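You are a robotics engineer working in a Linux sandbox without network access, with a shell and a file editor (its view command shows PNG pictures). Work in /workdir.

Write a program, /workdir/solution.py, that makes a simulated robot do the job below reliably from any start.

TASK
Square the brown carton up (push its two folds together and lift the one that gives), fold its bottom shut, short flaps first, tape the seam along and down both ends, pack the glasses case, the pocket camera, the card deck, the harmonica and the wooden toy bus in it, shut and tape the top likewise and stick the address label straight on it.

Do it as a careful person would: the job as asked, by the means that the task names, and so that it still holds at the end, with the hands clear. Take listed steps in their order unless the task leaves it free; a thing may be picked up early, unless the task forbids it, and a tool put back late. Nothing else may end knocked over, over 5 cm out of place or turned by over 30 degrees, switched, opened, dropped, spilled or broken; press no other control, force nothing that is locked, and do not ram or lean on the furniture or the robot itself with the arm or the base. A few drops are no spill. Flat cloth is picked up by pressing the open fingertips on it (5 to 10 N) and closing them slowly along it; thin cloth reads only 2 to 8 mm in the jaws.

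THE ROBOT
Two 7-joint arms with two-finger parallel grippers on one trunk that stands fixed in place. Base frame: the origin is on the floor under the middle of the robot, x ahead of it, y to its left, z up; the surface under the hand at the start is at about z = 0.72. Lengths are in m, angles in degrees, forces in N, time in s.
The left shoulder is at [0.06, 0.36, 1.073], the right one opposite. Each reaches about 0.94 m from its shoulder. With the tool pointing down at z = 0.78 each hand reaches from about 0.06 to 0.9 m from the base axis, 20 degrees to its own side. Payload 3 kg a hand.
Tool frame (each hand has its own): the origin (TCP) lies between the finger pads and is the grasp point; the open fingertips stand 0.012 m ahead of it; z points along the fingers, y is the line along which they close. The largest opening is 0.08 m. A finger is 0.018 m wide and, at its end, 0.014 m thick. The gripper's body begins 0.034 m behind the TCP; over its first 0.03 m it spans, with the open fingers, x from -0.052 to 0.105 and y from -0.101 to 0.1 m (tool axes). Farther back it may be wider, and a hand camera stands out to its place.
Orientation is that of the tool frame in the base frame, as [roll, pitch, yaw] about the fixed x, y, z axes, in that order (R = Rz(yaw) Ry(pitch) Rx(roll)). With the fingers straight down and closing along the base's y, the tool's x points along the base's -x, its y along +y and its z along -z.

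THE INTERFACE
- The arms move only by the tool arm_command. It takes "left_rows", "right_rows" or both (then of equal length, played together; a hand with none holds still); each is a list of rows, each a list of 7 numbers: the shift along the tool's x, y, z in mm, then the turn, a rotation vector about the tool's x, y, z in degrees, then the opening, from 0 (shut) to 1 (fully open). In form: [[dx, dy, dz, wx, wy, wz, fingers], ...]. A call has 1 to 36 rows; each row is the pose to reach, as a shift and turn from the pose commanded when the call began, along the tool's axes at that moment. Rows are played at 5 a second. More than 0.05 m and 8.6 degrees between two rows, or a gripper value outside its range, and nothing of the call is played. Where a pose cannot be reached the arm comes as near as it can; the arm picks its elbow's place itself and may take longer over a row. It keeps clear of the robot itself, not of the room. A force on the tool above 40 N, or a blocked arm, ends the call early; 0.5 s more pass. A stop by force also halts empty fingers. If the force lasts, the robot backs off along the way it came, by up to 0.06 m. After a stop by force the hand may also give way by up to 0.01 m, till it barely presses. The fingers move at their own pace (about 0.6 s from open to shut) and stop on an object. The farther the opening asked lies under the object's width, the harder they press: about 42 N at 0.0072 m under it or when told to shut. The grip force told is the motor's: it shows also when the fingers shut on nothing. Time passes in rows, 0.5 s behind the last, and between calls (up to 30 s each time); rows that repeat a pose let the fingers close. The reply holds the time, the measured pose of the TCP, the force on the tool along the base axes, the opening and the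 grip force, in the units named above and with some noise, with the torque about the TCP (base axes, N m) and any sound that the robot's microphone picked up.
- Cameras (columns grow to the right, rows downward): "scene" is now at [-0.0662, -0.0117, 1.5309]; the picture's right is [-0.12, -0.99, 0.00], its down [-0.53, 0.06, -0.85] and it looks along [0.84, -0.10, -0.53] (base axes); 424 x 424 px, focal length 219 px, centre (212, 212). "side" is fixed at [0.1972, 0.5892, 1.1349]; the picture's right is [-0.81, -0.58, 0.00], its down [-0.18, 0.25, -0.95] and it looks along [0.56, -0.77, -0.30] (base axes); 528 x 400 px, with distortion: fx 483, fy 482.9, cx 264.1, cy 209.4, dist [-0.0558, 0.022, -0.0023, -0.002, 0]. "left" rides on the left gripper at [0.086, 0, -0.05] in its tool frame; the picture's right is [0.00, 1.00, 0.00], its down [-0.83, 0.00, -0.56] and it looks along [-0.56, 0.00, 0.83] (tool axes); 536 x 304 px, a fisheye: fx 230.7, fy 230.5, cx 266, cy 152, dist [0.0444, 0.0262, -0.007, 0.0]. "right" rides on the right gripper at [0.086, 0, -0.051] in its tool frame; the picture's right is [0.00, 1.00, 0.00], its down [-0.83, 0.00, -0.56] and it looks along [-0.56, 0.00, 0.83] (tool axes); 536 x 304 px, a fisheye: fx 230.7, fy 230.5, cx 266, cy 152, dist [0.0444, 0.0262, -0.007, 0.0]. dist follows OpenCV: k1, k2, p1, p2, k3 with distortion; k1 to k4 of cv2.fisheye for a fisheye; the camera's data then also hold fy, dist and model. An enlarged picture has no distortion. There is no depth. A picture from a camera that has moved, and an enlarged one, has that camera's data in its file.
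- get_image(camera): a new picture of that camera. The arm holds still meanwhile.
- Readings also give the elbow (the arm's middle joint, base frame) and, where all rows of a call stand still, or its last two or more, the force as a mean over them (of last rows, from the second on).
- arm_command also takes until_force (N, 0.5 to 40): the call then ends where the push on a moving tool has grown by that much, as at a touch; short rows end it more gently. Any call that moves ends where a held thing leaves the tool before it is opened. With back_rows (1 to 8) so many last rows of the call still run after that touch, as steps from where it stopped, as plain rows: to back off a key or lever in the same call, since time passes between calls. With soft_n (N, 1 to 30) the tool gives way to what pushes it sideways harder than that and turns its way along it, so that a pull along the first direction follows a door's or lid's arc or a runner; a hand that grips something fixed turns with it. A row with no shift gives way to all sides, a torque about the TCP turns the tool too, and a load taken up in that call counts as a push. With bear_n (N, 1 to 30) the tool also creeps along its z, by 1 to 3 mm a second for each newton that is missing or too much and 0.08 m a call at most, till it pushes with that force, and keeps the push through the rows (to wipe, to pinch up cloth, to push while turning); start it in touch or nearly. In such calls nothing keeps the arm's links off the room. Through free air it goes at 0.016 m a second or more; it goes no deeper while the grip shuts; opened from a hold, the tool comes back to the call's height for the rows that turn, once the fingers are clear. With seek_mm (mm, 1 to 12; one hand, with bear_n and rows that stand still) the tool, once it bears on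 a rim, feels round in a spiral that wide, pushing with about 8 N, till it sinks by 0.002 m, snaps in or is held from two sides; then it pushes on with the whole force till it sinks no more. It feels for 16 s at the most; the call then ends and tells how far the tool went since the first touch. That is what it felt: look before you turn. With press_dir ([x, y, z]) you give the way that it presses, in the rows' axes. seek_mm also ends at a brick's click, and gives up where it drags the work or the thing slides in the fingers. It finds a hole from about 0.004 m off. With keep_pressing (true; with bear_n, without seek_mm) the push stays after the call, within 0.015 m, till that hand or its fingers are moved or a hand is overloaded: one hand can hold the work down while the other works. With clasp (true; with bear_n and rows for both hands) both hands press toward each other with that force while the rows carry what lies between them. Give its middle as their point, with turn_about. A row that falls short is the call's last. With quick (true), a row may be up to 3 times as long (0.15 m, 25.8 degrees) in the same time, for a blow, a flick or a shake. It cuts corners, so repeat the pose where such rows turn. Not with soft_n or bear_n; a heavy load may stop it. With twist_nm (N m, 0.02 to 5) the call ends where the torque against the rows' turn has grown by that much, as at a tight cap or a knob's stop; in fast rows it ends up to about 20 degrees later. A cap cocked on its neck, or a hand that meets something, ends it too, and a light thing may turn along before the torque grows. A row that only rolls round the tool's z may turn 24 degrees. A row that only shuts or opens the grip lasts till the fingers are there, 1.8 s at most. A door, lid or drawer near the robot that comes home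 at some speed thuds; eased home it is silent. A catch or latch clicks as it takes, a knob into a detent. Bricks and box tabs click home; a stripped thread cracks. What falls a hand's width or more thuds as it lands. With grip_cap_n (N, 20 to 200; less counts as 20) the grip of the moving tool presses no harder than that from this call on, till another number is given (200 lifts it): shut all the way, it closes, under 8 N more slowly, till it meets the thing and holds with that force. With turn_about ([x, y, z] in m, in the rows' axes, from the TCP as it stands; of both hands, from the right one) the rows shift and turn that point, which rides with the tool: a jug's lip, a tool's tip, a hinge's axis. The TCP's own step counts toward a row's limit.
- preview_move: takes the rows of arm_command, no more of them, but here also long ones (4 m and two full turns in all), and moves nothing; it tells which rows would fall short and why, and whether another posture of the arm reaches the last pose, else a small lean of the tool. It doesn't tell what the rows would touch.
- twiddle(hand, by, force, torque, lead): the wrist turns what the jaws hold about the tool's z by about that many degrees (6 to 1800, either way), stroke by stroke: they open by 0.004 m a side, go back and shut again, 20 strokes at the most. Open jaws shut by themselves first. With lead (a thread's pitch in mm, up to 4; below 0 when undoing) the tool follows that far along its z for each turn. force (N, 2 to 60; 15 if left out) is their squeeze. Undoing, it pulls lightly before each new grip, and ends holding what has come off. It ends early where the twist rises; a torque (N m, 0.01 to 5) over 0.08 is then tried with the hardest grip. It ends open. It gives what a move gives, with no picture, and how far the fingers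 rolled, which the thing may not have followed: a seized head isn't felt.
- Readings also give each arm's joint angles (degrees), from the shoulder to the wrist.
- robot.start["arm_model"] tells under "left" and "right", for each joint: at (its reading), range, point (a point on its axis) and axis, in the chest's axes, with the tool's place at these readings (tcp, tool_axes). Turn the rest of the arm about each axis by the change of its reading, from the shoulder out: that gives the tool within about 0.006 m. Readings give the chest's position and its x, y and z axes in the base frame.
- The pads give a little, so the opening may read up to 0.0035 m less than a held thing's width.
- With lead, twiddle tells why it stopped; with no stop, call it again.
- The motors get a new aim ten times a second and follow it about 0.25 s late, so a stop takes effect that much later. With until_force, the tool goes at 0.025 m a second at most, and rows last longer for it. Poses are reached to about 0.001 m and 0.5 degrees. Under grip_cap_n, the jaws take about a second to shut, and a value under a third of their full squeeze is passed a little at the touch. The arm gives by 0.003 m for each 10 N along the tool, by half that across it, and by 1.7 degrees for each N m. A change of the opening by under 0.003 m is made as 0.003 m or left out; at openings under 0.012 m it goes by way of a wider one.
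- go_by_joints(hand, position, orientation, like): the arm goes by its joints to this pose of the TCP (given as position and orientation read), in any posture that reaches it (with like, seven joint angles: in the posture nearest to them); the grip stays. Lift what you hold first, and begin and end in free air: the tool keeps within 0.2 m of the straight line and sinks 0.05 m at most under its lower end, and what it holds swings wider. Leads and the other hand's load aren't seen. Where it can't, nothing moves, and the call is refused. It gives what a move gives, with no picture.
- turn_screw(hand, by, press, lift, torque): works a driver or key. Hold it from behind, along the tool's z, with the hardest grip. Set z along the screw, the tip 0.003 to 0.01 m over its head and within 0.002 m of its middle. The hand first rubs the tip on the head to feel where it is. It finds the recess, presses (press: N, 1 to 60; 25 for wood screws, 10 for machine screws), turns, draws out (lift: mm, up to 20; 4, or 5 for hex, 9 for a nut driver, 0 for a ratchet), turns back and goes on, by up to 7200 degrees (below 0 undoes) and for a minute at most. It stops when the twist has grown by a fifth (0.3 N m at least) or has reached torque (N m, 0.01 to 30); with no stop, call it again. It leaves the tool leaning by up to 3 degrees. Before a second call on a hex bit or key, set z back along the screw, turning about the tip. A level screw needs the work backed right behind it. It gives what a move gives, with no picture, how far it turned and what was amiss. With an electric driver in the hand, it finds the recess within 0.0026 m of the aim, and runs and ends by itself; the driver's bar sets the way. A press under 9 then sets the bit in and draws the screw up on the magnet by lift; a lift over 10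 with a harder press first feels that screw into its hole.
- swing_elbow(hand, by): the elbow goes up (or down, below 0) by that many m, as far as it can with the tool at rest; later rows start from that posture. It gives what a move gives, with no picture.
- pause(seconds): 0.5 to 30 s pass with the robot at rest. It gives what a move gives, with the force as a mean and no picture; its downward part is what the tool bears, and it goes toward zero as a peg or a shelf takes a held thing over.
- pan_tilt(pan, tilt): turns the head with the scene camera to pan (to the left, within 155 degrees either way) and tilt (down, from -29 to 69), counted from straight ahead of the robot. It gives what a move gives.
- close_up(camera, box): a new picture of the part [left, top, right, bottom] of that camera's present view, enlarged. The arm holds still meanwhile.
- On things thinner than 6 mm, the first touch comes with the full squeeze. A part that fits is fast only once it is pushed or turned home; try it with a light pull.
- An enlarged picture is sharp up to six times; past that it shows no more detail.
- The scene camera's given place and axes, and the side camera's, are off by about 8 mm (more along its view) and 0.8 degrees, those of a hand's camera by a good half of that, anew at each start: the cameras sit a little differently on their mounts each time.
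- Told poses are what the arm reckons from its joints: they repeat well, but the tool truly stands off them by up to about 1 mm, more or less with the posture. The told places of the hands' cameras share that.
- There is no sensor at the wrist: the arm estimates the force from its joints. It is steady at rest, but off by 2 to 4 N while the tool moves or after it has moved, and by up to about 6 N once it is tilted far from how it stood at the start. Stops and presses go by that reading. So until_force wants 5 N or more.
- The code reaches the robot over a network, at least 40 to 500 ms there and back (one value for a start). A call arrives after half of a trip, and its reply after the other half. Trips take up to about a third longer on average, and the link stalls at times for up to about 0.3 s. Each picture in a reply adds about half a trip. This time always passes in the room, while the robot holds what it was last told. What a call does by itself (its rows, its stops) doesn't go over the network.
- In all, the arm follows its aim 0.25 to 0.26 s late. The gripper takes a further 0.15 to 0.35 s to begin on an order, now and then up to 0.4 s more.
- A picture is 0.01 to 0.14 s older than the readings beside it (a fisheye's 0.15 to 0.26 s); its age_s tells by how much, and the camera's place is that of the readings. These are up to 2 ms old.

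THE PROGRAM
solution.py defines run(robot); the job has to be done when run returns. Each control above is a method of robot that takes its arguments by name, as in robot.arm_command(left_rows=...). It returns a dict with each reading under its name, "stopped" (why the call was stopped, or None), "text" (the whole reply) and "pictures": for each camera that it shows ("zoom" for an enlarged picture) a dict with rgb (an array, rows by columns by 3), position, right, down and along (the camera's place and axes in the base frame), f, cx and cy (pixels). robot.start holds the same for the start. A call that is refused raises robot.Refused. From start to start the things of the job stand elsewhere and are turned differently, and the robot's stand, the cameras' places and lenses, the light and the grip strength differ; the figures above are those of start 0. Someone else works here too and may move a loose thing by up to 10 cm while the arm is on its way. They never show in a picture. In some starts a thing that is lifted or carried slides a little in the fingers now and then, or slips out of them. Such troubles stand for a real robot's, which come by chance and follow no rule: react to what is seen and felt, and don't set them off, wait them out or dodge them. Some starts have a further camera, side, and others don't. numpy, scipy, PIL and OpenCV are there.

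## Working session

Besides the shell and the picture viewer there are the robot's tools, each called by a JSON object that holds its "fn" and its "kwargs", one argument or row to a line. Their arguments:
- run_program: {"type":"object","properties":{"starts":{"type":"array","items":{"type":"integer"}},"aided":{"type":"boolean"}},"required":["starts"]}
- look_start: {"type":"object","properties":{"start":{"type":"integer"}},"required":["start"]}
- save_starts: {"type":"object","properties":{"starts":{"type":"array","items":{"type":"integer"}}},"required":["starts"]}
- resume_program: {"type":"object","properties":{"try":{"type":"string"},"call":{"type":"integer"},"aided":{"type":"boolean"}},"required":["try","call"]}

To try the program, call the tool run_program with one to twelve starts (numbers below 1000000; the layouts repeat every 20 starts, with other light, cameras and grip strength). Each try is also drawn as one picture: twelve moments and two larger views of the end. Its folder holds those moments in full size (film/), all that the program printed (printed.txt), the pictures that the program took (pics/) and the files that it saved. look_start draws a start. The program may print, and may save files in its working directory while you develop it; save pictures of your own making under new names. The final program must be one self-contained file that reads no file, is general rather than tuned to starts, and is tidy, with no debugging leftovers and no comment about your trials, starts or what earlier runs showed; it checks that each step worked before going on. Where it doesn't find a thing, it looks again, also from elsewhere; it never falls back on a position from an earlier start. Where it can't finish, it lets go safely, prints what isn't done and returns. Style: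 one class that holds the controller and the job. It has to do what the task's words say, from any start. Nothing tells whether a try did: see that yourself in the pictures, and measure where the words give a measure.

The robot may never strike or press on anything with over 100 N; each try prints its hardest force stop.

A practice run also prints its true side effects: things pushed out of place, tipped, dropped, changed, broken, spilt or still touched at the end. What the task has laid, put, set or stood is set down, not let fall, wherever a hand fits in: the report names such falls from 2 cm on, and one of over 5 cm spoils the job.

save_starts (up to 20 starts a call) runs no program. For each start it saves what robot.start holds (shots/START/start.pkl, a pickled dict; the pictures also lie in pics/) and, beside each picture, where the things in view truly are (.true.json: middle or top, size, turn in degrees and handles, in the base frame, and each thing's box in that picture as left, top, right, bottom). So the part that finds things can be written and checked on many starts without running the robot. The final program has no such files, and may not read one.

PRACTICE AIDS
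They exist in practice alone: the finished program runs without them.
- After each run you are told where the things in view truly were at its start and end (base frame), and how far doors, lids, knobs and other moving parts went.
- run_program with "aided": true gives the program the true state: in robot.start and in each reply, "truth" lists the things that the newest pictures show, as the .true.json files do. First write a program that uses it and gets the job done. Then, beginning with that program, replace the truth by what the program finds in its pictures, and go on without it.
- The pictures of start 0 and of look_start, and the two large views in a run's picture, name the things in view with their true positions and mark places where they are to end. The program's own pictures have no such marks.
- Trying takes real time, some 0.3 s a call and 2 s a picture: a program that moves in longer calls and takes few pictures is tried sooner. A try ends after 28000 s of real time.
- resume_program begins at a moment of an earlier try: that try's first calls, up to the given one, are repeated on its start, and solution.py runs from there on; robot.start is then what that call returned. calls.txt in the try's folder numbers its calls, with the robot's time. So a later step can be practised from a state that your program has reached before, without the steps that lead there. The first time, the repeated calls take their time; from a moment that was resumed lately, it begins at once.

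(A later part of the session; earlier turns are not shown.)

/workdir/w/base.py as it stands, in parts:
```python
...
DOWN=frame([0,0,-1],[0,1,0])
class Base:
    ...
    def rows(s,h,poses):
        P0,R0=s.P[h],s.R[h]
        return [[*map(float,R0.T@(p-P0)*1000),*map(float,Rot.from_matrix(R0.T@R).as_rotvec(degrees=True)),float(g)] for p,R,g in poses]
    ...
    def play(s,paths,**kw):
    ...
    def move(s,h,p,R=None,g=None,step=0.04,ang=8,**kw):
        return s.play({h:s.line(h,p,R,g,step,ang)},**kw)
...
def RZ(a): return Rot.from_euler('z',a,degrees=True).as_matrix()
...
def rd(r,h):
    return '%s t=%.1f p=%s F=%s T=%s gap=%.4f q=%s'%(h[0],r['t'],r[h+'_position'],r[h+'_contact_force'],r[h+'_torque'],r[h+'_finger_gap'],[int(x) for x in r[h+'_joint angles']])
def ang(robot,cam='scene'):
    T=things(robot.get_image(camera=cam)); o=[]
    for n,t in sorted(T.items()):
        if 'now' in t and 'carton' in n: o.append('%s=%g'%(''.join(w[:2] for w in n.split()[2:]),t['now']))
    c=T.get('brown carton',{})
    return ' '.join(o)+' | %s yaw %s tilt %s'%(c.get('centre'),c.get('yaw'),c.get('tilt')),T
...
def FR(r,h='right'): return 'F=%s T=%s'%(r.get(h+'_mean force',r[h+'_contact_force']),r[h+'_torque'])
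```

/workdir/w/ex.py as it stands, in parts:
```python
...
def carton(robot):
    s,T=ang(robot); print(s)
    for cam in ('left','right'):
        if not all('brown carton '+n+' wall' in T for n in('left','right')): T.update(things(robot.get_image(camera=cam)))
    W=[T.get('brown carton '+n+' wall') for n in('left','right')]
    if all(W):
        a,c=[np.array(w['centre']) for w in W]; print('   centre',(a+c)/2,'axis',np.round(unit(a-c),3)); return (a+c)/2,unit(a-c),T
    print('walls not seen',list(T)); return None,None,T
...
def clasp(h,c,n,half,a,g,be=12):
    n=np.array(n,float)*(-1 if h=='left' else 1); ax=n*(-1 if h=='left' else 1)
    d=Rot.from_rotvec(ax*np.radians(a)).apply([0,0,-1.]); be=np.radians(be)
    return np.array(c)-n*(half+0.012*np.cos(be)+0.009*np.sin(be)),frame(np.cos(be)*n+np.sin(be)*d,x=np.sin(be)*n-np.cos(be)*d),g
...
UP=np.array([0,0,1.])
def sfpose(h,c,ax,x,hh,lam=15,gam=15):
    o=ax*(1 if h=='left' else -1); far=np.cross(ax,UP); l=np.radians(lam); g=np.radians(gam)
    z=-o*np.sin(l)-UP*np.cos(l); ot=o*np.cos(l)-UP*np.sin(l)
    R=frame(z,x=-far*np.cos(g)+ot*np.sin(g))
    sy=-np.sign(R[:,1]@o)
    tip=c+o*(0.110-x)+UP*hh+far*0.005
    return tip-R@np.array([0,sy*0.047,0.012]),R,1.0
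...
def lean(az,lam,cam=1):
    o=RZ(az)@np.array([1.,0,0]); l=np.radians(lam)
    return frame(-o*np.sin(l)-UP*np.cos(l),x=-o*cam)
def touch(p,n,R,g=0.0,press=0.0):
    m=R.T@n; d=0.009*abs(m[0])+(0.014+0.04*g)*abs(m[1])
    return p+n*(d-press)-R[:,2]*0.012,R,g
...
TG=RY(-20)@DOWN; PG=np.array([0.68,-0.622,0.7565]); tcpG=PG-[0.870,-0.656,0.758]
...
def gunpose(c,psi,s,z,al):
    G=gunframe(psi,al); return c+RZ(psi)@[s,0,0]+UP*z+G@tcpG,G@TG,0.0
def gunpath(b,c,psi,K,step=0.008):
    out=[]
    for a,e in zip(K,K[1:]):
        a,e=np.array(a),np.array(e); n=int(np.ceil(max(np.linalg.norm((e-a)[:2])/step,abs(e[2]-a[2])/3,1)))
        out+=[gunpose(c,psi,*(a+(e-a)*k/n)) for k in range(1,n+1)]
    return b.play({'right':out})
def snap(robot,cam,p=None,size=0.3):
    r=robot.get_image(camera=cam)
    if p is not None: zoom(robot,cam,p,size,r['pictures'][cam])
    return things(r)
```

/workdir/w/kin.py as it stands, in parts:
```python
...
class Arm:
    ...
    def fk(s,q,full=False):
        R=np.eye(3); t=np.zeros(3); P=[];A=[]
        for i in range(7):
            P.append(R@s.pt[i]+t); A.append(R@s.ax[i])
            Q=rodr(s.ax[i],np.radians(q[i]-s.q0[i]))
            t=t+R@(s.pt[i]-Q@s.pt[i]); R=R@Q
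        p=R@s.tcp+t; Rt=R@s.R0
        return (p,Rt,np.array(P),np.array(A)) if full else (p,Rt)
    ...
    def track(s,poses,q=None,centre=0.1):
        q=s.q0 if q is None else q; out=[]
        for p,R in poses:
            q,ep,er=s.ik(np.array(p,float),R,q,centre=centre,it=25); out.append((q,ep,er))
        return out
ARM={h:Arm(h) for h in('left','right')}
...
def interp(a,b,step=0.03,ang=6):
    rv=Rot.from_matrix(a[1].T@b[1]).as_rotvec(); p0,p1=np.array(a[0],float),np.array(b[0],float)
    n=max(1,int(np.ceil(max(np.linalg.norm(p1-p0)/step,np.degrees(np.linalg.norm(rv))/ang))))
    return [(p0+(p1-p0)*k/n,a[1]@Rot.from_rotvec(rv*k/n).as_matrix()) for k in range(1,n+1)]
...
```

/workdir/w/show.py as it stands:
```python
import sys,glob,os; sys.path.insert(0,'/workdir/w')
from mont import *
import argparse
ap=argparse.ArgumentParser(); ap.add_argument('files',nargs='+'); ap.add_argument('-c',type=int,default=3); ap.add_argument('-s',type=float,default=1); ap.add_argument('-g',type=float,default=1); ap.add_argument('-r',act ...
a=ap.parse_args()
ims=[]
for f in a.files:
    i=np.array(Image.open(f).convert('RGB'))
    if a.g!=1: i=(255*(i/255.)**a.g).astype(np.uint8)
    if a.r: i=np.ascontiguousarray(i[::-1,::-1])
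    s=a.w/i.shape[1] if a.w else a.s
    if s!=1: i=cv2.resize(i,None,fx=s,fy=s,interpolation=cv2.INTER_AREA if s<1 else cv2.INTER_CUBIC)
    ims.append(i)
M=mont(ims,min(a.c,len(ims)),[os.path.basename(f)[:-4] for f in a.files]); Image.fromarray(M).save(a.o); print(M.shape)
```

View /workdir/start0/pics/000_scene.png

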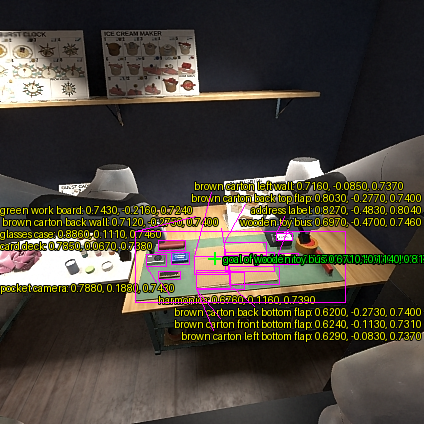

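```bash
cd /workdir; sed -n '/^def run/,$p' runs/040_start1/solution.py 2>/dev/null; ls runs/040_start1 runs/041_start1 runs/041_start1/pics | head -80; cat runs/040_start1/printed.txt | cut -c1-300; cat shots/1/pics/000_scene.true.json | head -c 5000
```

```text
def run(robot):
    b=Base(robot); b.g['right']=0.0
    c=np.array([0.709,-0.118,0.9128]); psi=188; ax=RZ(8)@np.array([1.,0,0]); lat=np.cross(UP,ax)
    b.move('left',b.P['left']+UP*0.02); RL=lean(8+80,50)
    b.move('left',*touch(c+lat*0.05+ax*0.04+UP*0.02,UP,RL,0.9)); r=b.move('left',*touch(c+lat*0.05+ax*0.04,UP,RL,0.9,0.005),step=0.005); print(FR(r,'left'))
    al=-80
    b.move('right',*gunpose(c,psi,0.14,0.04,al)); r=b.move('right',*gunpose(c,psi,0.135,-0.06,al),step=0.02); print('air',FR(r))
    for s in(0.126,0.124,0.122,0.120): print(s,FR(b.move('right',*gunpose(c,psi,s,-0.06,al))))
    for z in(-0.07,-0.08,-0.09): print(z,FR(b.move('right',*gunpose(c,psi,0.120,z,al))))
    b.move('right',*gunpose(c,psi,0.15,-0.09,al)); snap(robot,'side',c+[-0.13,-0.02,-0.04],0.18)
    b.move('right',*gunpose(c,psi,0.15,0.06,al),step=0.02)
    al=-68; z=0.010
    b.move('right',*gunpose(c,psi,0.06,0.03,-50)); b.move('right',*gunpose(c,psi,0.06,z,-50),step=0.006)
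    gunpath(b,c,psi,[(0.06,z,-50),(0.113,z,-60),(0.122,z-0.002,-68),(0.128,0,-72),(0.128,-0.008,-75),(0.120,-0.010,-75)],0.005); print('edge',FR(b.last))
    for z in(-0.02,-0.03,-0.04,-0.05): print(z,FR(b.move('right',*gunpose(c,psi,0.120,z,-75))))
    b.move('right',*gunpose(c,psi,0.15,-0.05,-75)); snap(robot,'side',c+[-0.13,-0.02,-0.04],0.18)
    b.move('right',*gunpose(c+[0,-0.08,0],psi,0.15,0.08,-45),step=0.02); b.move('right',b.P['right']+[0.15,-0.12,0.02]); snap(robot,'scene',c+[-0.09,0,-0.03],0.3)
runs/040_start1:
calls.txt
film
film.png
pics
printed.txt
solution.py

runs/041_start1:
calls.txt
film
film.png
pics
printed.txt
solution.py

runs/041_start1/pics:
056_scene.json
056_scene.png
057_left.json
057_left.png
070_scene.json
070_scene.png
076_scene.json
076_scene.png
079_scene.json
079_scene.png
083_scene.json
083_scene.png
085_scene.json
085_scene.png
107_side.json
107_side.png
108_zoom.json
108_zoom.png
F=[-0.1, -0.2, 16.5] T=[0.09, 0.18, -0.14]
air F=[3.2, 0.5, -3.0] T=[-0.01, 0.5, 0.45]
0.126 F=[0.7, -0.2, -3.7] T=[-0.07, 0.52, 0.28]
0.124 F=[-4.7, -0.7, -4.7] T=[0.05, 0.72, 0.27]
0.122 F=[-5.0, -0.5, -4.9] T=[0.01, 0.78, 0.14]
0.12 F=[-5.1, -1.0, -5.8] T=[-0.01, 0.69, 0.08]
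-0.07 F=[-2.6, -2.0, -2.6] T=[-0.04, 0.78, 0.61]
-0.08 F=[-0.8, -0.5, -2.2] T=[-0.12, 0.74, 0.61]
-0.09 F=[-2.9, -1.5, -2.7] T=[-0.1, 0.7, 0.48]
NOTE heard: rip
NOTE heard: rip, rip
edge F=[-1.6, -1.7, -4.6] T=[-0.01, 0.91, 0.5]
-0.02 F=[-1.4, -1.0, -1.7] T=[-0.2, 0.81, 0.43]
-0.03 F=[-0.9, -0.9, -3.1] T=[0.09, 0.78, 0.61]
NOTE heard: rip
-0.04 F=[-1.9, -1.9, -2.3] T=[-0.02, 0.75, 0.54]
-0.05 F=[-1.2, -0.3, -3.0] T=[-0.13, 0.69, 0.56]
NOTE heard: snap
{"time_s": 0.0, "things": [{"name": "brown carton", "centre": [0.705, -0.11, 0.731], "size": [0.22, 0.101, 0.004], "yaw": -90.0, "tilt": 0, "foot_top_z": [0.729, 0.732]}, {"name": "glasses case", "centre": [0.87, 0.12, 0.746], "size": [0.145, 0.054, 0.034], "yaw": -90.0, "tilt": 0, "foot_top_z": [0.729, 0.763], "box": [167, 221, 188, 229]}, {"name": "brown carton inside", "top": [0.66, -0.11, 0.812], "size": [0.208, 0.148], "yaw": -90.0}, {"name": "pocket camera", "centre": [0.77, 0.195, 0.743], "size": [0.094, 0.055, 0.028], "yaw": -90.0, "tilt": 0, "foot_top_z": [0.729, 0.757], "box": [158, 232, 174, 241]}, {"name": "card deck", "centre": [0.77, 0.074, 0.738], "size": [0.088, 0.057, 0.019], "yaw": -90.0, "tilt": 0, "foot_top_z": [0.729, 0.748], "box": [177, 231, 191, 240]}, {"name": "harmonica", "centre": [0.66, 0.12, 0.739], "size": [0.1, 0.027, 0.02], "yaw": -90.0, "tilt": 0, "foot_top_z": [0.729, 0.749], "box": [168, 245, 185, 251]}, {"name": "wooden toy bus", "centre": [0.695, -0.465, 0.746], "size": [0.09, 0.039, 0.034], "yaw": -90.0, "tilt": 0, "foot_top_z": [0.729, 0.763], "box": [259, 232, 274, 240]}, {"name": "address label", "centre": [0.825, -0.475, 0.804], "size": [0.076, 0.114, 0.0], "yaw": -90.0, "tilt": 0, "foot_top_z": [0.803, 0.805]}, {"name": "brown carton back bottom flap", "centre": [0.614, -0.27, 0.74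], "handles": [[0.581, -0.306, 0.74]], "moves": "turns", "axis": [0.0, -1.0, 0.0], "pivot": [0.654, -0.27, 0.74], "now": 0.0, "shut_open": [90.0, 0.0], "box": [222, 242, 260, 255]}, {"name": "brown carton front bottom flap", "centre": [0.614, -0.11, 0.731], "handles": [[0.581, -0.075, 0.731]], "moves": "turns", "axis": [0.0, 1.0, 0.0], "pivot": [0.654, -0.11, 0.731], "now": 0.0, "shut_open": [90.0, 0.0], "box": [198, 246, 233, 259]}, {"name": "brown carton left bottom flap", "centre": [0.618, -0.08, 0.737], "handles": [[0.585, -0.106, 0.738]], "moves": "turns", "axis": [0.0, -1.0, 0.03], "pivot": [0.658, -0.08, 0.737], "now": 0.0, "shut_open": [90.0, 0.0], "box": [197, 244, 224, 258]}, {"name": "brown carton back wall", "centre": [0.705, -0.27, 0.74], "moves": "turns", "axis": [-1.0, 0.0, 0.0], "pivot": [0.705, -0.38, 0.738], "now": 178.0, "shut_open": [90.0, 0.0], "box": [220, 231, 256, 245]}, {"name": "brown carton left wall", "centre": [0.705, -0.08, 0.737], "moves": "turns", "axis": [-1.0, 0.0, 0.0], "pivot": [0.705, -0.16, 0.738], "now": 2.0, "shut_open": [90.0, 0.0], "box": [196, 234, 222, 248]}, {"name": "green work board", "centre": [0.735, -0.21, 0.724], "size": [0.94, 0.38, 0.009], "yaw": -90.0, "tilt": 0, "foot_top_z": [0.72, 0.729], "box": [151, 215, 309, 268]}, {"name": "brown carton back top flap", "centre": [0.796, -0.27, 0.74], "handles": [[0.828, -0.27, 0.74]], "moves": "turns", "axis": [0.0, 1.0, 0.0], "pivot": [0.756, -0.27, 0.74], "now": 0.0, "shut_open": [90.0, 0.0], "box": [218, 223, 250, 233]}, {"name": "brown carton left top flap", "centre": [0.792, -0.08, 0.737], "handles": [[0.825, -0.08, 0.737]], "moves": "turns", "axis": [0.0, 1.0, -0.03], "pivot": [0.752, -0.08, 0.737], "now": 0.0, "shut_open": [90.0, 0.0], "box": [196, 226, 219, 236]}]}
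```

```bash
cd /workdir; cat w/base.py w/ex.py > solution.py; cat >> solution.py <<'EOF'
def run(robot):
    b=Base(robot); b.g['right']=0.0; b.P['left']-=UP*0.004
    c=np.array([0.664,-0.1535,0.9128]); psi=172; ax=RZ(-8)@np.array([1.,0,0]); lat=np.cross(UP,ax)
    b.P['right'],b.R['right'],_=gunpose(c+[0.001,0,0],psi,-0.116,-0.005,10)
    b.move('right',*gunpose(c,psi,-0.12,-0.005,10))
    gunpath(b,c,psi,[(-0.12,-0.005,10),(-0.119,0.004,10),(-0.114,0.010,5),(-0.105,0.0105,0),(-0.05,0.0105,-10),(-0.01,0.0105,-20)],0.006); print('mid',FR(b.last),b.last['right_finger_gap'])
    print(ang(robot,'side')[0])
    b.move('left',b.P['left']+UP*0.025); RL=lean(-8+95,50)
    b.move('left',*touch(c+lat*0.055+ax*0.0+UP*0.025,UP,RL,0.9)); r=b.move('left',*touch(c+lat*0.055,UP,RL,0.9,0.007),step=0.005); print(FR(r,'left'))
    print(ang(robot,'side')[0]); z=0.010
    gunpath(b,c,psi,[(-0.01,0.0105,-20),(0.06,z,-50),(0.113,z,-60),(0.122,z-0.002,-68),(0.128,0,-72),(0.128,-0.008,-75),(0.120,-0.010,-75)],0.005); print('edge',FR(b.last),b.last['right_finger_gap'])
    for z in(-0.02,-0.03,-0.04,-0.05): print(z,FR(b.move('right',*gunpose(c,psi,0.120,z,-75))))
    print(rd(b.last,'right'))
    b.move('right',*gunpose(c,psi,0.15,-0.05,-75)); snap(robot,'side',c+[-0.13,-0.02,-0.04],0.18)
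    b.move('right',*gunpose(c+[0,-0.08,0],psi,0.15,0.08,-45),step=0.02); b.move('right',b.P['right']+[0.15,-0.12,0.02])
    b.move('left',b.P['left']+[0,0.03,0.05]); b.move('left',[0.55,0.25,1.05],DOWN)
    snap(robot,'scene',c+[0,0,-0.03],0.3); carton(robot)
    b.move('right',[0.66,-0.6,1.0],TG); b.move('right',PG+[0,0,0.03],step=0.02); r=b.move('right',PG+[0,0,0.001],step=0.004); print(rd(r,'right'))
    b.play({'right':[(b.P['right'],TG,0.7)]*4}); b.move('right',PG+[-0.02,0,0.12]); b.move('right',[0.6,-0.4,1.05],DOWN)
    snap(robot,'scene',np.array([0.73,-0.6,0.76]),0.4)
EOF
```

```text
(no output)
```

{"fn": "resume_program", "kwargs": {
  "try": "041_start1",
  "call": 89,
  "aided": true
}}

```text
start 1: the program ran to its end; ended at 225 s after 32 calls; force stops 0; side effects: none; picture: runs/042_start1/film.png
truly, at the start (base frame, m): brown carton middle [0.705, -0.11, 0.731], turned -90.0 degrees; glasses case middle [0.87, 0.12, 0.746], turned -90.0 degrees; brown carton inside top [0.66, -0.11, 0.812], turned -90.0 degrees; pocket camera middle [0.77, 0.195, 0.743], turned -90.0 degrees; card deck middle [0.77, 0.074, 0.738], turned -90.0 degrees; harmonica middle [0.66, 0.12, 0.739], turned -90.0 degrees; wooden toy bus middle [0.695, -0.465, 0.746], turned -90.0 degrees; address label middle [0.825, -0.475, 0.804], turned -90.0 degrees; brown carton back bottom flap middle [0.614, -0.27, 0.74], turned to 0.0 degrees (shut 90.0, open 0.0); brown carton front bottom flap middle [0.614, -0.11, 0.731], turned to 0.0 degrees (shut 90.0, open 0.0); brown carton left bottom flap middle [0.618, -0.08, 0.737], turned to 0.0 degrees (shut 90.0, open 0.0); brown carton back wall middle [0.705, -0.27, 0.74], turned to 178.0 degrees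 (shut 90.0, open 0.0); brown carton left wall middle [0.705, -0.08, 0.737], turned to 2.0 degrees (shut 90.0, open 0.0); green work board middle [0.735, -0.21, 0.724], turned -90.0 degrees; brown carton back top flap middle [0.796, -0.27, 0.74], turned to 0.0 degrees (shut 90.0, open 0.0); brown carton left top flap middle [0.792, -0.08, 0.737], turned to 0.0 degrees (shut 90.0, open 0.0)
truly, at the end (base frame, m): brown carton middle [0.789, -0.264, 0.86], turned 35.0 degrees; glasses case middle [0.87, 0.12, 0.746], turned -90.0 degrees; brown carton inside top [0.742, -0.197, 0.905], turned 35.0 degrees; pocket camera middle [0.77, 0.195, 0.743], turned -90.0 degrees; card deck middle [0.77, 0.074, 0.738], turned -90.0 degrees; harmonica middle [0.66, 0.12, 0.739], turned -90.0 degrees; wooden toy bus middle [0.695, -0.465, 0.746], turned -90.0 degrees; address label middle [0.825, -0.475, 0.804], turned -90.0 degrees; brown carton left bottom flap middle [0.682, -0.238, 0.907], turned to 90.2 degrees (shut 90.0, open 0.0); brown carton left wall middle [0.649, -0.262, 0.86], turned to 91.1 degrees (shut 90.0, open 0.0); brown carton front bottom flap middle [0.765, -0.23, 0.911], turned to 90.3 degrees (shut 90.0, open 0.0); brown carton back bottom flap middle [0.715, -0.165, 0.911], turned to 90.3 degrees (shut 90.0, open 0.0); brown carton left top flap middle [0.649, -0.262, 0.773], turned to -0.2 degrees (shut 90.0, open 0.0); brown carton back wall middle [0.692, -0.131, 0.86], turned to 88.9 degrees (shut 90.0, open 0.0); brown carton right bottom flap middle [0.799, -0.157, 0.907], turned to 90.2 degrees (shut 90.0, open 0.0); brown carton front top flap middle [0.788, -0.263, 0.769], turned to 1.6 degrees (shut 90.0, open 0.0)
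truly, parts that move: brown carton back bottom flap turns from 90 (shut) to 0 (open) degrees: 0 at the start, 0 to 90.3 on the way, 90.3 at the end; brown carton front bottom flap turns from 90 (shut) to 0 (open) degrees: 0 at the start, -3 to 90.3 on the way, 90.3 at the end; brown carton left bottom flap turns from 90 (shut) to 0 (open) degrees: 0 at the start, 0 to 90.4 on the way, 90.2 at the end; brown carton back wall turns from 90 (shut) to 0 (open) degrees: 178 at the start, 88.9 to 178 on the way, 88.9 at the end; brown carton left wall turns from 90 (shut) to 0 (open) degrees: 2 at the start, 2 to 91.1 on the way, 91.1 at the end; brown carton back top flap turns from 90 (shut) to 0 (open) degrees: 0 at the start, -1.9 to 6.5 on the way, 1.2 at the end; brown carton left top flap turns from 90 (shut) to 0 (open) degrees: 0 at the start, -0.2 to 0 on the way, -0.2 at the end; brown carton right bottom flap turns from 90 (shut) to 0 (open) degrees: 88.8 at the start, 88.7 to 90.3 on the way, 90.2 at the end
NOTE heard: rip, rip, rip
mid F=[3.9, 0.0, 1.8] T=[0.27, -0.06, 0.23] 0.0218
babofl=90.3 bawa=88.9 frbofl=90.3 lebofl=90.2 letofl=-0.2 lewa=91.1 ribofl=90.2 | [0.654, -0.233, 0.86] yaw -8.0 tilt 90
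NOTE heard: rip
F=[-0.1, -1.8, 24.0] T=[0.07, 0.02, -0.12]
babofl=90.3 bawa=89 frbofl=90.3 lebofl=90.3 lewa=91 ribofl=90.3 riwa=91 | [0.655, -0.227, 0.86] yaw -8.0 tilt 90
NOTE heard: snap
edge F=[-7.2, 2.1, -3.6] T=[0.23, 0.95, 0.23] 0.0222
-0.02 F=[-3.8, 1.5, -2.6] T=[0.21, 1.11, 0.35]
-0.03 F=[-2.9, 1.8, -2.7] T=[0.14, 0.96, 0.42]
-0.04 F=[-3.8, 1.6, -2.9] T=[0.16, 0.94, 0.3]
-0.05 F=[-3.0, 2.2, -3.3] T=[0.18, 0.92, 0.36]
r t=204.3 p=[0.3682, -0.1119, 0.9461] F=[-3.0, 2.2, -3.3] T=[0.18, 0.92, 0.36] gap=0.0222 q=[49, -9, -29, 172, 133, 69, -65]
NOTE right hand out of reach, approached as far as the arm can: row 1 (row 1: the arm would meet the robot's body; short by 0.008 m and 1.0 degrees)
OFF right [ 0.406 -0.196  1.151] [0.3443, -0.1121, 0.9564]
NOTE heard: rip
NOTE heard: snap
babofl=90.3 batofl=1.2 bawa=88.9 frbofl=90.3 lebofl=90.2 letofl=-0.2 lewa=91.1 | [0.789, -0.264, 0.86] yaw 35.0 tilt 90
walls not seen ['brown carton', 'glasses case', 'brown carton inside', 'pocket camera', 'card deck', 'harmonica', 'wooden toy bus', 'address label', 'red tape gun', 'brown carton left wall', 'brown carton left bottom flap', 'brown carton back bottom flap', 'brown carton back wall', 'brown carton left top flap', 'brown carton front bottom flap', 'brown carton back top flap', 'brown carton right bottom flap']
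NOTE the right forearm leant on something, up to 59 N / stopped in row 8 (right hand): the arm was blocked; the commanded pose is now the measured one
NOTE the right forearm leant on something, up to 26 N / stopped in row 3 (right hand): the arm was blocked; the commanded pose is now the measured one
r t=220.3 p=[0.6709, -0.6108, 0.8809] F=[0.5, 0.2, -3.4] T=[-0.25, 0.34, -0.01] gap=0.0218 q=[124, -33, -147, 115, -23, 19, -9]
NOTE the right forearm leant on something, up to 21 N / stopped in row 2 (right hand): the arm was blocked (hand on something outside); the commanded pose is now the measured one
NOTE the right forearm leant on something, up to 26 N / stopped in row 1 (right hand): the arm was blocked (forearm on something outside); the commanded pose is now the measured one
NOTE the right forearm leant on something, up to 7 N
```

```bash
cd /workdir; ls runs/042_start1/pics runs/042_start1/film; python3 w/show.py runs/042_start1/pics/*zoom.png runs/042_start1/pics/*side.png -c 3 -w 520 -g 0.7; cat runs/042_start1/calls.txt | tail -34
```

```text
runs/042_start1/film:
00_112s.png
01_120s.png
02_135s.png
03_145s.png
04_153s.png
05_172s.png
06_181s.png
07_201s.png
08_213s.png
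09_213s.png
10_224s.png
11_225s.png

runs/042_start1/pics:
111_zoom.json
111_zoom.png
114_side.json
114_side.png
119_side.json
119_side.png
127_side.json
127_side.png
128_zoom.json
128_zoom.png
134_scene.json
134_scene.png
135_zoom.json
135_zoom.png
136_scene.json
136_scene.png
137_left.json
137_left.png
138_right.json
138_right.png
145_scene.json
145_scene.png
146_zoom.json
146_zoom.png
(1560, 1560, 3)
88 181.9 s get_image
89 182.1 s close_up
90 182.9 s arm_command
91 188.2 s arm_command
92 188.3 s get_image
93 189.1 s arm_command
94 190.7 s arm_command
95 192.8 s arm_command
96 193.0 s get_image
97 200.8 s arm_command
98 201.6 s arm_command
99 202.4 s arm_command
100 203.5 s arm_command
101 204.3 s arm_command
102 205.8 s arm_command
103 205.9 s get_image
104 206.0 s close_up
105 206.9 s arm_command
106 208.7 s arm_command
107 210.1 s arm_command
108 213.3 s arm_command
109 213.4 s get_image
110 213.6 s close_up
111 213.7 s get_image
112 213.9 s get_image
113 214.0 s get_image
114 217.1 s arm_command
115 219.2 s arm_command
116 220.3 s arm_command
117 221.1 s arm_command
118 222.1 s arm_command
119 224.3 s arm_command
120 224.4 s get_image
121 224.5 s close_up
```

View /workdir/w/v.png

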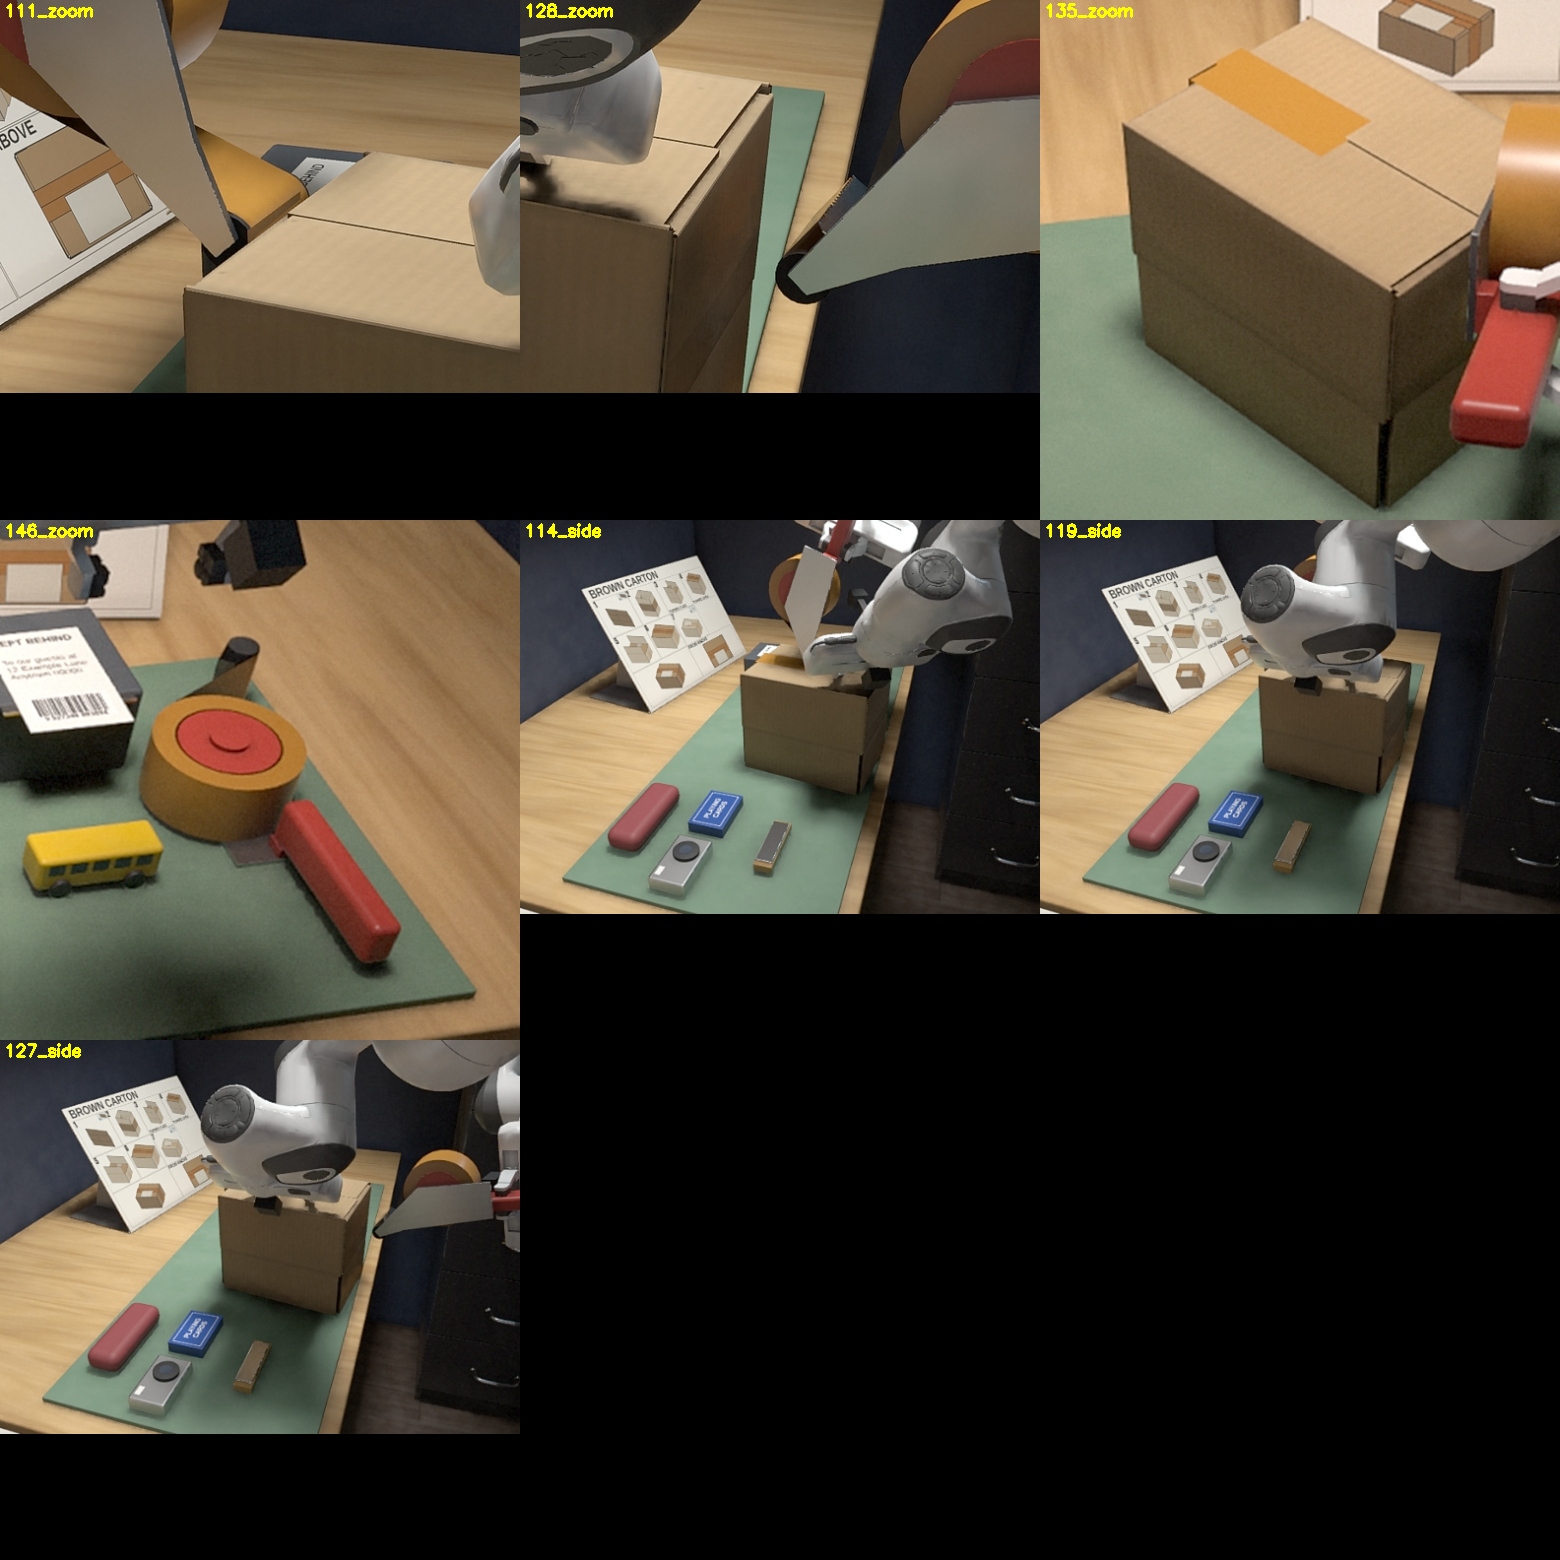

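```bash
cd /workdir
cd w; cat > k4.py <<'EOF'
from kin import *
exec(open('/workdir/w/ex.py').read())
A=ARM['right']
def run(c,psi,a1=10,a2=-68,v=False):
    q=np.array([-2,15,-21,117,24,33,-40.]); cur=A.fk(q); Q=[];E=[];W=[];D=[]
    K=[gunpose(c+[0,-0.12,0],psi,-0.13,0.06,-25)[:2]]+[gunpose(c,psi,*k)[:2] for k in((-0.14,0.02,0),(-0.133,-0.045,a1),(-0.12,0,a1),(-0.11,0.008,0),(0,0.008,-15),(0.11,0.008,-45),(0.128,-0.008,a2),(0.125,-0.05,a2))]
    for i,k in enumerate(K):
        o=A.track(interp(cur,k),q); q=o[-1][0]; cur=k
        o=o if i else o[-1:]
        Q+=[x[0] for x in o]; E+=[x[1] for x in o]
        P=A.fk(q,True)[2]; W.append(P[5]); D.append(np.linalg.norm(P[5]-P[1]))
    Q=np.array(Q); m=np.minimum(Q-A.rng[:,0],A.rng[:,1]-Q).min(0)
    return 'err %2.0f d %.3f-%.3f margin %s step %2.0f q4 %3.0f-%3.0f q6 %3.0f-%3.0f wrist end %s'%(max(E)*1e3,min(D),max(D),np.round(m).astype(int),np.abs(np.diff(Q,axis=0)).max(),Q[:,3].min(),Q[:,3].max(),Q[:,5].min(),Q[:,5].max(),np.round(W[-1],2))
for psi,cs in ((90,((.70,-.2),(.76,-.2),(.76,-.28))),(120,((.72,-.2),(.76,-.22))),(135,((.72,-.2),(.75,-.22))),(150,((.70,-.18),(.73,-.2))),(160,((.68,-.15),(.70,-.15),(.70,-.2),(.72,-.2))),(168,((.68,-.15),(.69,-.2))),(180,((.66,-.15),(.66,-.2)))):
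    for c in cs:
        print(psi,c,run(np.array([*c,.913]),psi))
EOF
time python3 k4.py
```

```text
90 (0.7, -0.2) err 39 d 0.470-0.686 margin [71 11 74 48  3  3 36] step 31 q4  62-126 q6 -30- 32 wrist end [0.49 0.16 0.98]
90 (0.76, -0.2) err 53 d 0.528-0.704 margin [86 10 90 45  3  3 38] step 38 q4  51-113 q6 -30- 28 wrist end [0.54 0.15 0.98]
90 (0.76, -0.28) err 26 d 0.539-0.696 margin [85 10 89 50  3  3 41] step 35 q4  56-110 q6 -30- 26 wrist end [0.56 0.11 0.97]
120 (0.72, -0.2) err  4 d 0.506-0.581 margin [46  3 77 55  3 36 47] step 60 q4  99-119 q6   3- 37 wrist end [0.36 0.09 0.96]
120 (0.76, -0.22) err  6 d 0.523-0.617 margin [52  3 78 60  3 39 41] step 46 q4  89-114 q6   6- 37 wrist end [0.4  0.07 0.97]
135 (0.72, -0.2) err 20 d 0.427-0.630 margin [108   3  65  36   3  54  39] step 64 q4  85-138 q6  21- 51 wrist end [0.29 0.   1.  ]
135 (0.75, -0.22) err 22 d 0.429-0.657 margin [35  3 72 37  3 54 35] step 101 q4  75-137 q6  21- 52 wrist end [ 0.32 -0.01  1.01]
150 (0.7, -0.18) err 31 d 0.314-0.663 margin [46 18 61 18  3 65 36] step 154 q4  72-156 q6  32- 63 wrist end [ 0.36 -0.24  1.  ]
150 (0.73, -0.2) err 13 d 0.330-0.691 margin [46 47 67 21  3 66 31] step 80 q4  59-153 q6  33- 66 wrist end [ 0.38 -0.24  1.05]
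160 (0.68, -0.15) err  2 d 0.280-0.680 margin [60 51 91 12  3 71 35] step 47 q4  65-162 q6  38- 70 wrist end [ 0.3  -0.21  1.08]
160 (0.7, -0.15) err  0 d 0.290-0.697 margin [146  45 144  14   3  72  31] step 12 q4  56-160 q6  39- 71 wrist end [ 0.3  -0.19  1.08]
160 (0.7, -0.2) err  0 d 0.261-0.700 margin [146  44 152   8  12  76  32] step 12 q4  54-166 q6  43- 76 wrist end [ 0.29 -0.24  1.08]
160 (0.72, -0.2) err  0 d 0.278-0.716 margin [149  34 152  12  14  77  27] step 15 q4  38-162 q6  44- 77 wrist end [ 0.31 -0.24  1.08]
168 (0.68, -0.15) err  0 d 0.245-0.707 margin [140  41 156   6  20  80  31] step 12 q4  49-168 q6  47- 79 wrist end [ 0.28 -0.25  1.08]
168 (0.69, -0.2) err  0 d 0.231-0.717 margin [145  34 155   3  32  85  29] step 15 q4  37-171 q6  52- 84 wrist end [ 0.29 -0.29  1.08]
180 (0.66, -0.15) err  7 d 0.230-0.719 margin [85 26 89  3 54 64 23] step 73 q4  23-171 q6  31- 89 wrist end [ 0.3  -0.33  1.08]
180 (0.66, -0.2) err 16 d 0.230-0.719 margin [100  23  92   3  66  80  24] step 48 q4  19-171 q6  47- 93 wrist end [ 0.29 -0.37  1.07]
real	0m3.021s
user	0m3.082s
sys	0m0.056s
```

```bash
cd /workdir; cat >> w/ex.py <<'EOF'
def prev(b,robot,tag,**paths):
    n=max(len(p) for p in paths.values()); paths={h:p+[p[-1]]*(n-len(p)) for h,p in paths.items()}
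    try: t=robot.preview_move(**{h+'_rows':b.rows(h,p) for h,p in paths.items()})['text']
    except robot.Refused as e: t='REFUSED '+str(e)
    print(tag,'|',' / '.join(l for l in t.split('\n') if not l.startswith(('t:','left_','right_','chest','head pan')))[:260])
EOF
cat w/base.py w/ex.py > solution.py; cat >> solution.py <<'EOF'
def run(robot):
    b=Base(robot)
    for axd in (165,155):
      for top in (.907,.833):
        ax=RZ(axd)@np.array([1.,0,0]); c=np.array([.69,-.15,top])
        P=[(sfpose('left',c,ax,x,hh),sfpose('right',c,ax,x,hh)) for x,hh in((-0.04,0.12),(-0.025,0.058),(0.017,0.05),(0.038,0.002),(0.031,-0.035))]
        prev(b,robot,'shorts %s %s'%(axd,top),left=[p[0] for p in P],right=[p[1] for p in P])
    n=RZ(-12)@np.array([0,1.,0])
    for a0,a1 in((-180,0),(180,0),(-135,45),(135,-45)):
        P=[]
        for a,c in [(a0/2,[.69,-.15,1.0]),(a0,[.69,-.15,.95]),(a0,[.69,-.15,.855])]+[(a,[.69,-.15,.93]) for a in np.linspace(a0,a1,7)]+[(a1,[.69,-.15,.79])]:
            P.append([clasp(h,c,n,0.08,a,0.9,12*np.cos(np.radians(a))) for h in('left','right')])
        prev(b,robot,'roll %s'%a0,left=[p[0] for p in P],right=[p[1] for p in P])
    b.move('left',[0.5,0.5,1.05],DOWN); b.move('right',[0.68,-0.4,1.02],RZ(45)@DOWN,0.7); b.move('right',[0.66,-0.6,1.0],TG)
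    for psi in(156,162,168):
      for c in((.68,-.15),(.70,-.15),(.72,-.15),(.70,-.10),(.70,-.2)):
        c=np.array([*c,.913]); a1=10; a2=-68
        K=[gunpose(c+[0,-0.12,0],psi,-0.13,0.06,-25)]+[gunpose(c,psi,*k) for k in((-0.14,0.02,0),(-0.133,-0.045,a1),(-0.12,0,a1),(-0.11,0.008,0),(0,0.008,-15),(0.11,0.008,-45),(0.128,-0.008,a2),(0.125,-0.05,a2),(0.135,-0.05,a2),(0.135,0.05,a2))]
        prev(b,robot,'tape %s %s'%(psi,c[:2]),right=K)
EOF
```

```text
(no output)
```

{"fn": "run_program", "kwargs": {
  "starts": [1]
}}

```text
start 1: the program ran to its end; ended at 10 s after 26 calls; force stops 0; side effects: none; picture: runs/043_start1/film.png
truly, at the start (base frame, m): brown carton middle [0.705, -0.11, 0.731], turned -90.0 degrees; glasses case middle [0.87, 0.12, 0.746], turned -90.0 degrees; brown carton inside top [0.66, -0.11, 0.812], turned -90.0 degrees; pocket camera middle [0.77, 0.195, 0.743], turned -90.0 degrees; card deck middle [0.77, 0.074, 0.738], turned -90.0 degrees; harmonica middle [0.66, 0.12, 0.739], turned -90.0 degrees; wooden toy bus middle [0.695, -0.465, 0.746], turned -90.0 degrees; address label middle [0.825, -0.475, 0.804], turned -90.0 degrees; brown carton back bottom flap middle [0.614, -0.27, 0.74], turned to 0.0 degrees (shut 90.0, open 0.0); brown carton front bottom flap middle [0.614, -0.11, 0.731], turned to 0.0 degrees (shut 90.0, open 0.0); brown carton left bottom flap middle [0.618, -0.08, 0.737], turned to 0.0 degrees (shut 90.0, open 0.0); brown carton back wall middle [0.705, -0.27, 0.74], turned to 178.0 degrees (shut 90.0, open 0.0); brown carton left wall middle [0.705, -0.08, 0.737], turned to 2.0 degrees (shut 90.0, open 0.0); green work board middle [0.735, -0.21, 0.724], turned -90.0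 degrees; brown carton back top flap middle [0.796, -0.27, 0.74], turned to 0.0 degrees (shut 90.0, open 0.0); brown carton left top flap middle [0.792, -0.08, 0.737], turned to 0.0 degrees (shut 90.0, open 0.0)
truly, at the end (base frame, m): brown carton middle [0.705, -0.11, 0.731], turned -90.0 degrees; glasses case middle [0.87, 0.12, 0.746], turned -90.0 degrees; brown carton inside top [0.66, -0.11, 0.812], turned -90.0 degrees; pocket camera middle [0.77, 0.195, 0.743], turned -90.0 degrees; card deck middle [0.77, 0.074, 0.738], turned -90.0 degrees; harmonica middle [0.66, 0.12, 0.739], turned -90.0 degrees; wooden toy bus middle [0.695, -0.465, 0.746], turned -90.0 degrees; address label middle [0.825, -0.475, 0.804], turned -90.0 degrees; red tape gun middle [0.728, -0.605, 0.758], turned 0.0 degrees; label feeder middle [0.851, -0.475, 0.766], turned -90.0 degrees; brown carton right bottom flap middle [0.617, -0.3, 0.734], turned to -0.0 degrees (shut 90.0, open 0.0); brown carton right wall middle [0.705, -0.301, 0.734], turned to 2.0 degrees (shut 90.0, open 0.0); round guest soap middle [0.775, 0.51, 0.73], turned -90.0 degrees; brown carton back wall middle [0.705, -0.27, 0.74], turned to 178.0 degrees (shut 90.0, open 0.0); brown carton right top flap middle [0.792, -0.3, 0.734], turned to -0.0 degrees (shut 90.0, open 0.0); brown carton back bottom flap middle [0.614, -0.27, 0.74], turned to 0.0 degrees (shut 90.0, open 0.0)
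truly, parts that move: brown carton back bottom flap turns from 90 (shut) to 0 (open) degrees: 0 at the start, 0 to 0 on the way, 0 at the end; brown carton front bottom flap turns from 90 (shut) to 0 (open) degrees: 0 at the start, 0 to 0 on the way, 0 at the end; brown carton left bottom flap turns from 90 (shut) to 0 (open) degrees: 0 at the start, 0 to 0 on the way, 0 at the end; brown carton back wall turns from 90 (shut) to 0 (open) degrees: 178 at the start, 178 to 178 on the way, 178 at the end; brown carton left wall turns from 90 (shut) to 0 (open) degrees: 2 at the start, 2 to 2 on the way, 2 at the end; brown carton back top flap turns from 90 (shut) to 0 (open) degrees: 0 at the start, 0 to 0 on the way, 0 at the end; brown carton left top flap turns from 90 (shut) to 0 (open) degrees: 0 at the start, 0 to 0 on the way, 0 at the end; brown carton right bottom flap turns from 90 (shut) to 0 (open) degrees: -0 at the start, -0 to -0 on the way, -0 at the end
ort: row 1, 2, 7, 8, 9 (row 1: the arm is stretched; short by 0.115 m and 86.0 degrees; another posture of the arm reaches the last pose)
roll -135 | every row is in reach
roll 135 | left hand would fall short: row 1, 2, 6, 7, 8 (row 1: joint 7 at its end (1 is at the shoulder); short by 0.019 m and 13.0 degrees; another posture of the arm reaches the last pose)
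tape 156 [ 0.68 -0.15] | right hand would fall short: row 8, 9, 10, 11 (row 8: joint 5 at its end (1 is at the shoulder); short by 0.027 m and 6.0 degrees; no clear posture reaches the last pose from here; it does with the tool turned by [-10.0, 10.0, 5.0] degrees about the base axes)
tape 156 [ 0.7  -0.15] | right hand would fall short: row 8, 9, 10, 11 (row 8: joint 5 at its end (1 is at the shoulder); short by 0.019 m and 4.0 degrees; no clear posture reaches the last pose from here; it does with the tool turned by [-10.0, 10.0, 5.0] degrees about the base axes)
tape 156 [ 0.72 -0.15] | right hand would fall short: row 8, 9, 10, 11 (row 8: joint 5 at its end (1 is at the shoulder); short by 0.01 m and 2.0 degrees; another posture of the arm reaches the last pose)
tape 156 [ 0.7 -0.1] | right hand would fall short: row 8, 9, 10, 11 (row 8: joint 5 at its end (1 is at the shoulder); short by 0.041 m and 10.0 degrees; no clear posture reaches the last pose from here; it does with the tool turned by [-10.0, 10.0, 5.0] degrees about the base axes
tape 156 [ 0.7 -0.2] | every row is in reach
tape 162 [ 0.68 -0.15] | every row is in reach
tape 162 [ 0.7  -0.15] | every row is in reach
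tape 162 [ 0.72 -0.15] | every row is in reach
tape 162 [ 0.7 -0.1] | right hand would fall short: row 11 (row 11: joint 5 at its end (1 is at the shoulder); short by 0.083 m and 0.0 degrees; another posture of the arm reaches the last pose)
tape 162 [ 0.7 -0.2] | every row is in reach
tape 168 [ 0.68 -0.15] | every row is in reach
tape 168 [ 0.7  -0.15] | every row is in reach
tape 168 [ 0.72 -0.15] | right hand would fall short: row 3, 4 (row 3: the arm is stretched; short by 0.058 m and 8.0 degrees; another posture of the arm reaches the last pose)
tape 168 [ 0.7 -0.1] | right hand would fall short: row 8, 9, 10, 11 (row 8: joint 6 at its end (1 is at the shoulder); short by 0.087 m and 22.0 degrees; another posture of the arm reaches the last pose)
tape 168 [ 0.7 -0.2] | right hand would fall short: row 3 (row 3: the arm is stretched; short by 0.012 m and 2.0 degrees; another posture of the arm reaches the last pose)
```

```bash
cd /workdir; head -8 runs/043_start1/printed.txt
```

```text
shorts 165 0.907 | right hand would fall short: row 1, 2, 3, 4, 5 (row 1: the arm is stretched; short by 0.094 m and 21.0 degrees; no clear posture reaches the last pose from here; it does with the tool turned by [0.0, -30.0, -2.0] degrees about the base axes)
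shorts 165 0.833 | right hand would fall short: row 1, 2, 3, 4, 5 (row 1: the arm is stretched; short by 0.085 m and 19.0 degrees; no clear posture reaches the last pose from here; it does with the tool turned by [0.0, -30.0, -2.0] degrees about the base axes)
shorts 155 0.907 | right hand would fall short: row 1, 2, 3, 4, 5 (row 1: the arm is stretched; short by 0.077 m and 15.0 degrees; no clear posture reaches the last pose from here; it does with the tool turned by [-5.0, -29.0, -2.0] degrees about the base axes)
shorts 155 0.833 | right hand would fall short: row 1, 2, 3, 4, 5 (row 1: the arm is stretched; short by 0.068 m and 13.0 degrees; no clear posture reaches the last pose from here; it does with the tool turned by [-5.0, -29.0, -2.0] degrees about the base axes)
roll -180 | every row is in reach
roll 180 | left hand would fall short: row 1, 2, 7, 8, 9 (row 1: the arm is stretched; short by 0.115 m and 86.0 degrees; another posture of the arm reaches the last pose)
roll -135 | every row is in reach
roll 135 | left hand would fall short: row 1, 2, 6, 7, 8 (row 1: joint 7 at its end (1 is at the shoulder); short by 0.019 m and 13.0 degrees; another posture of the arm reaches the last pose)
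```

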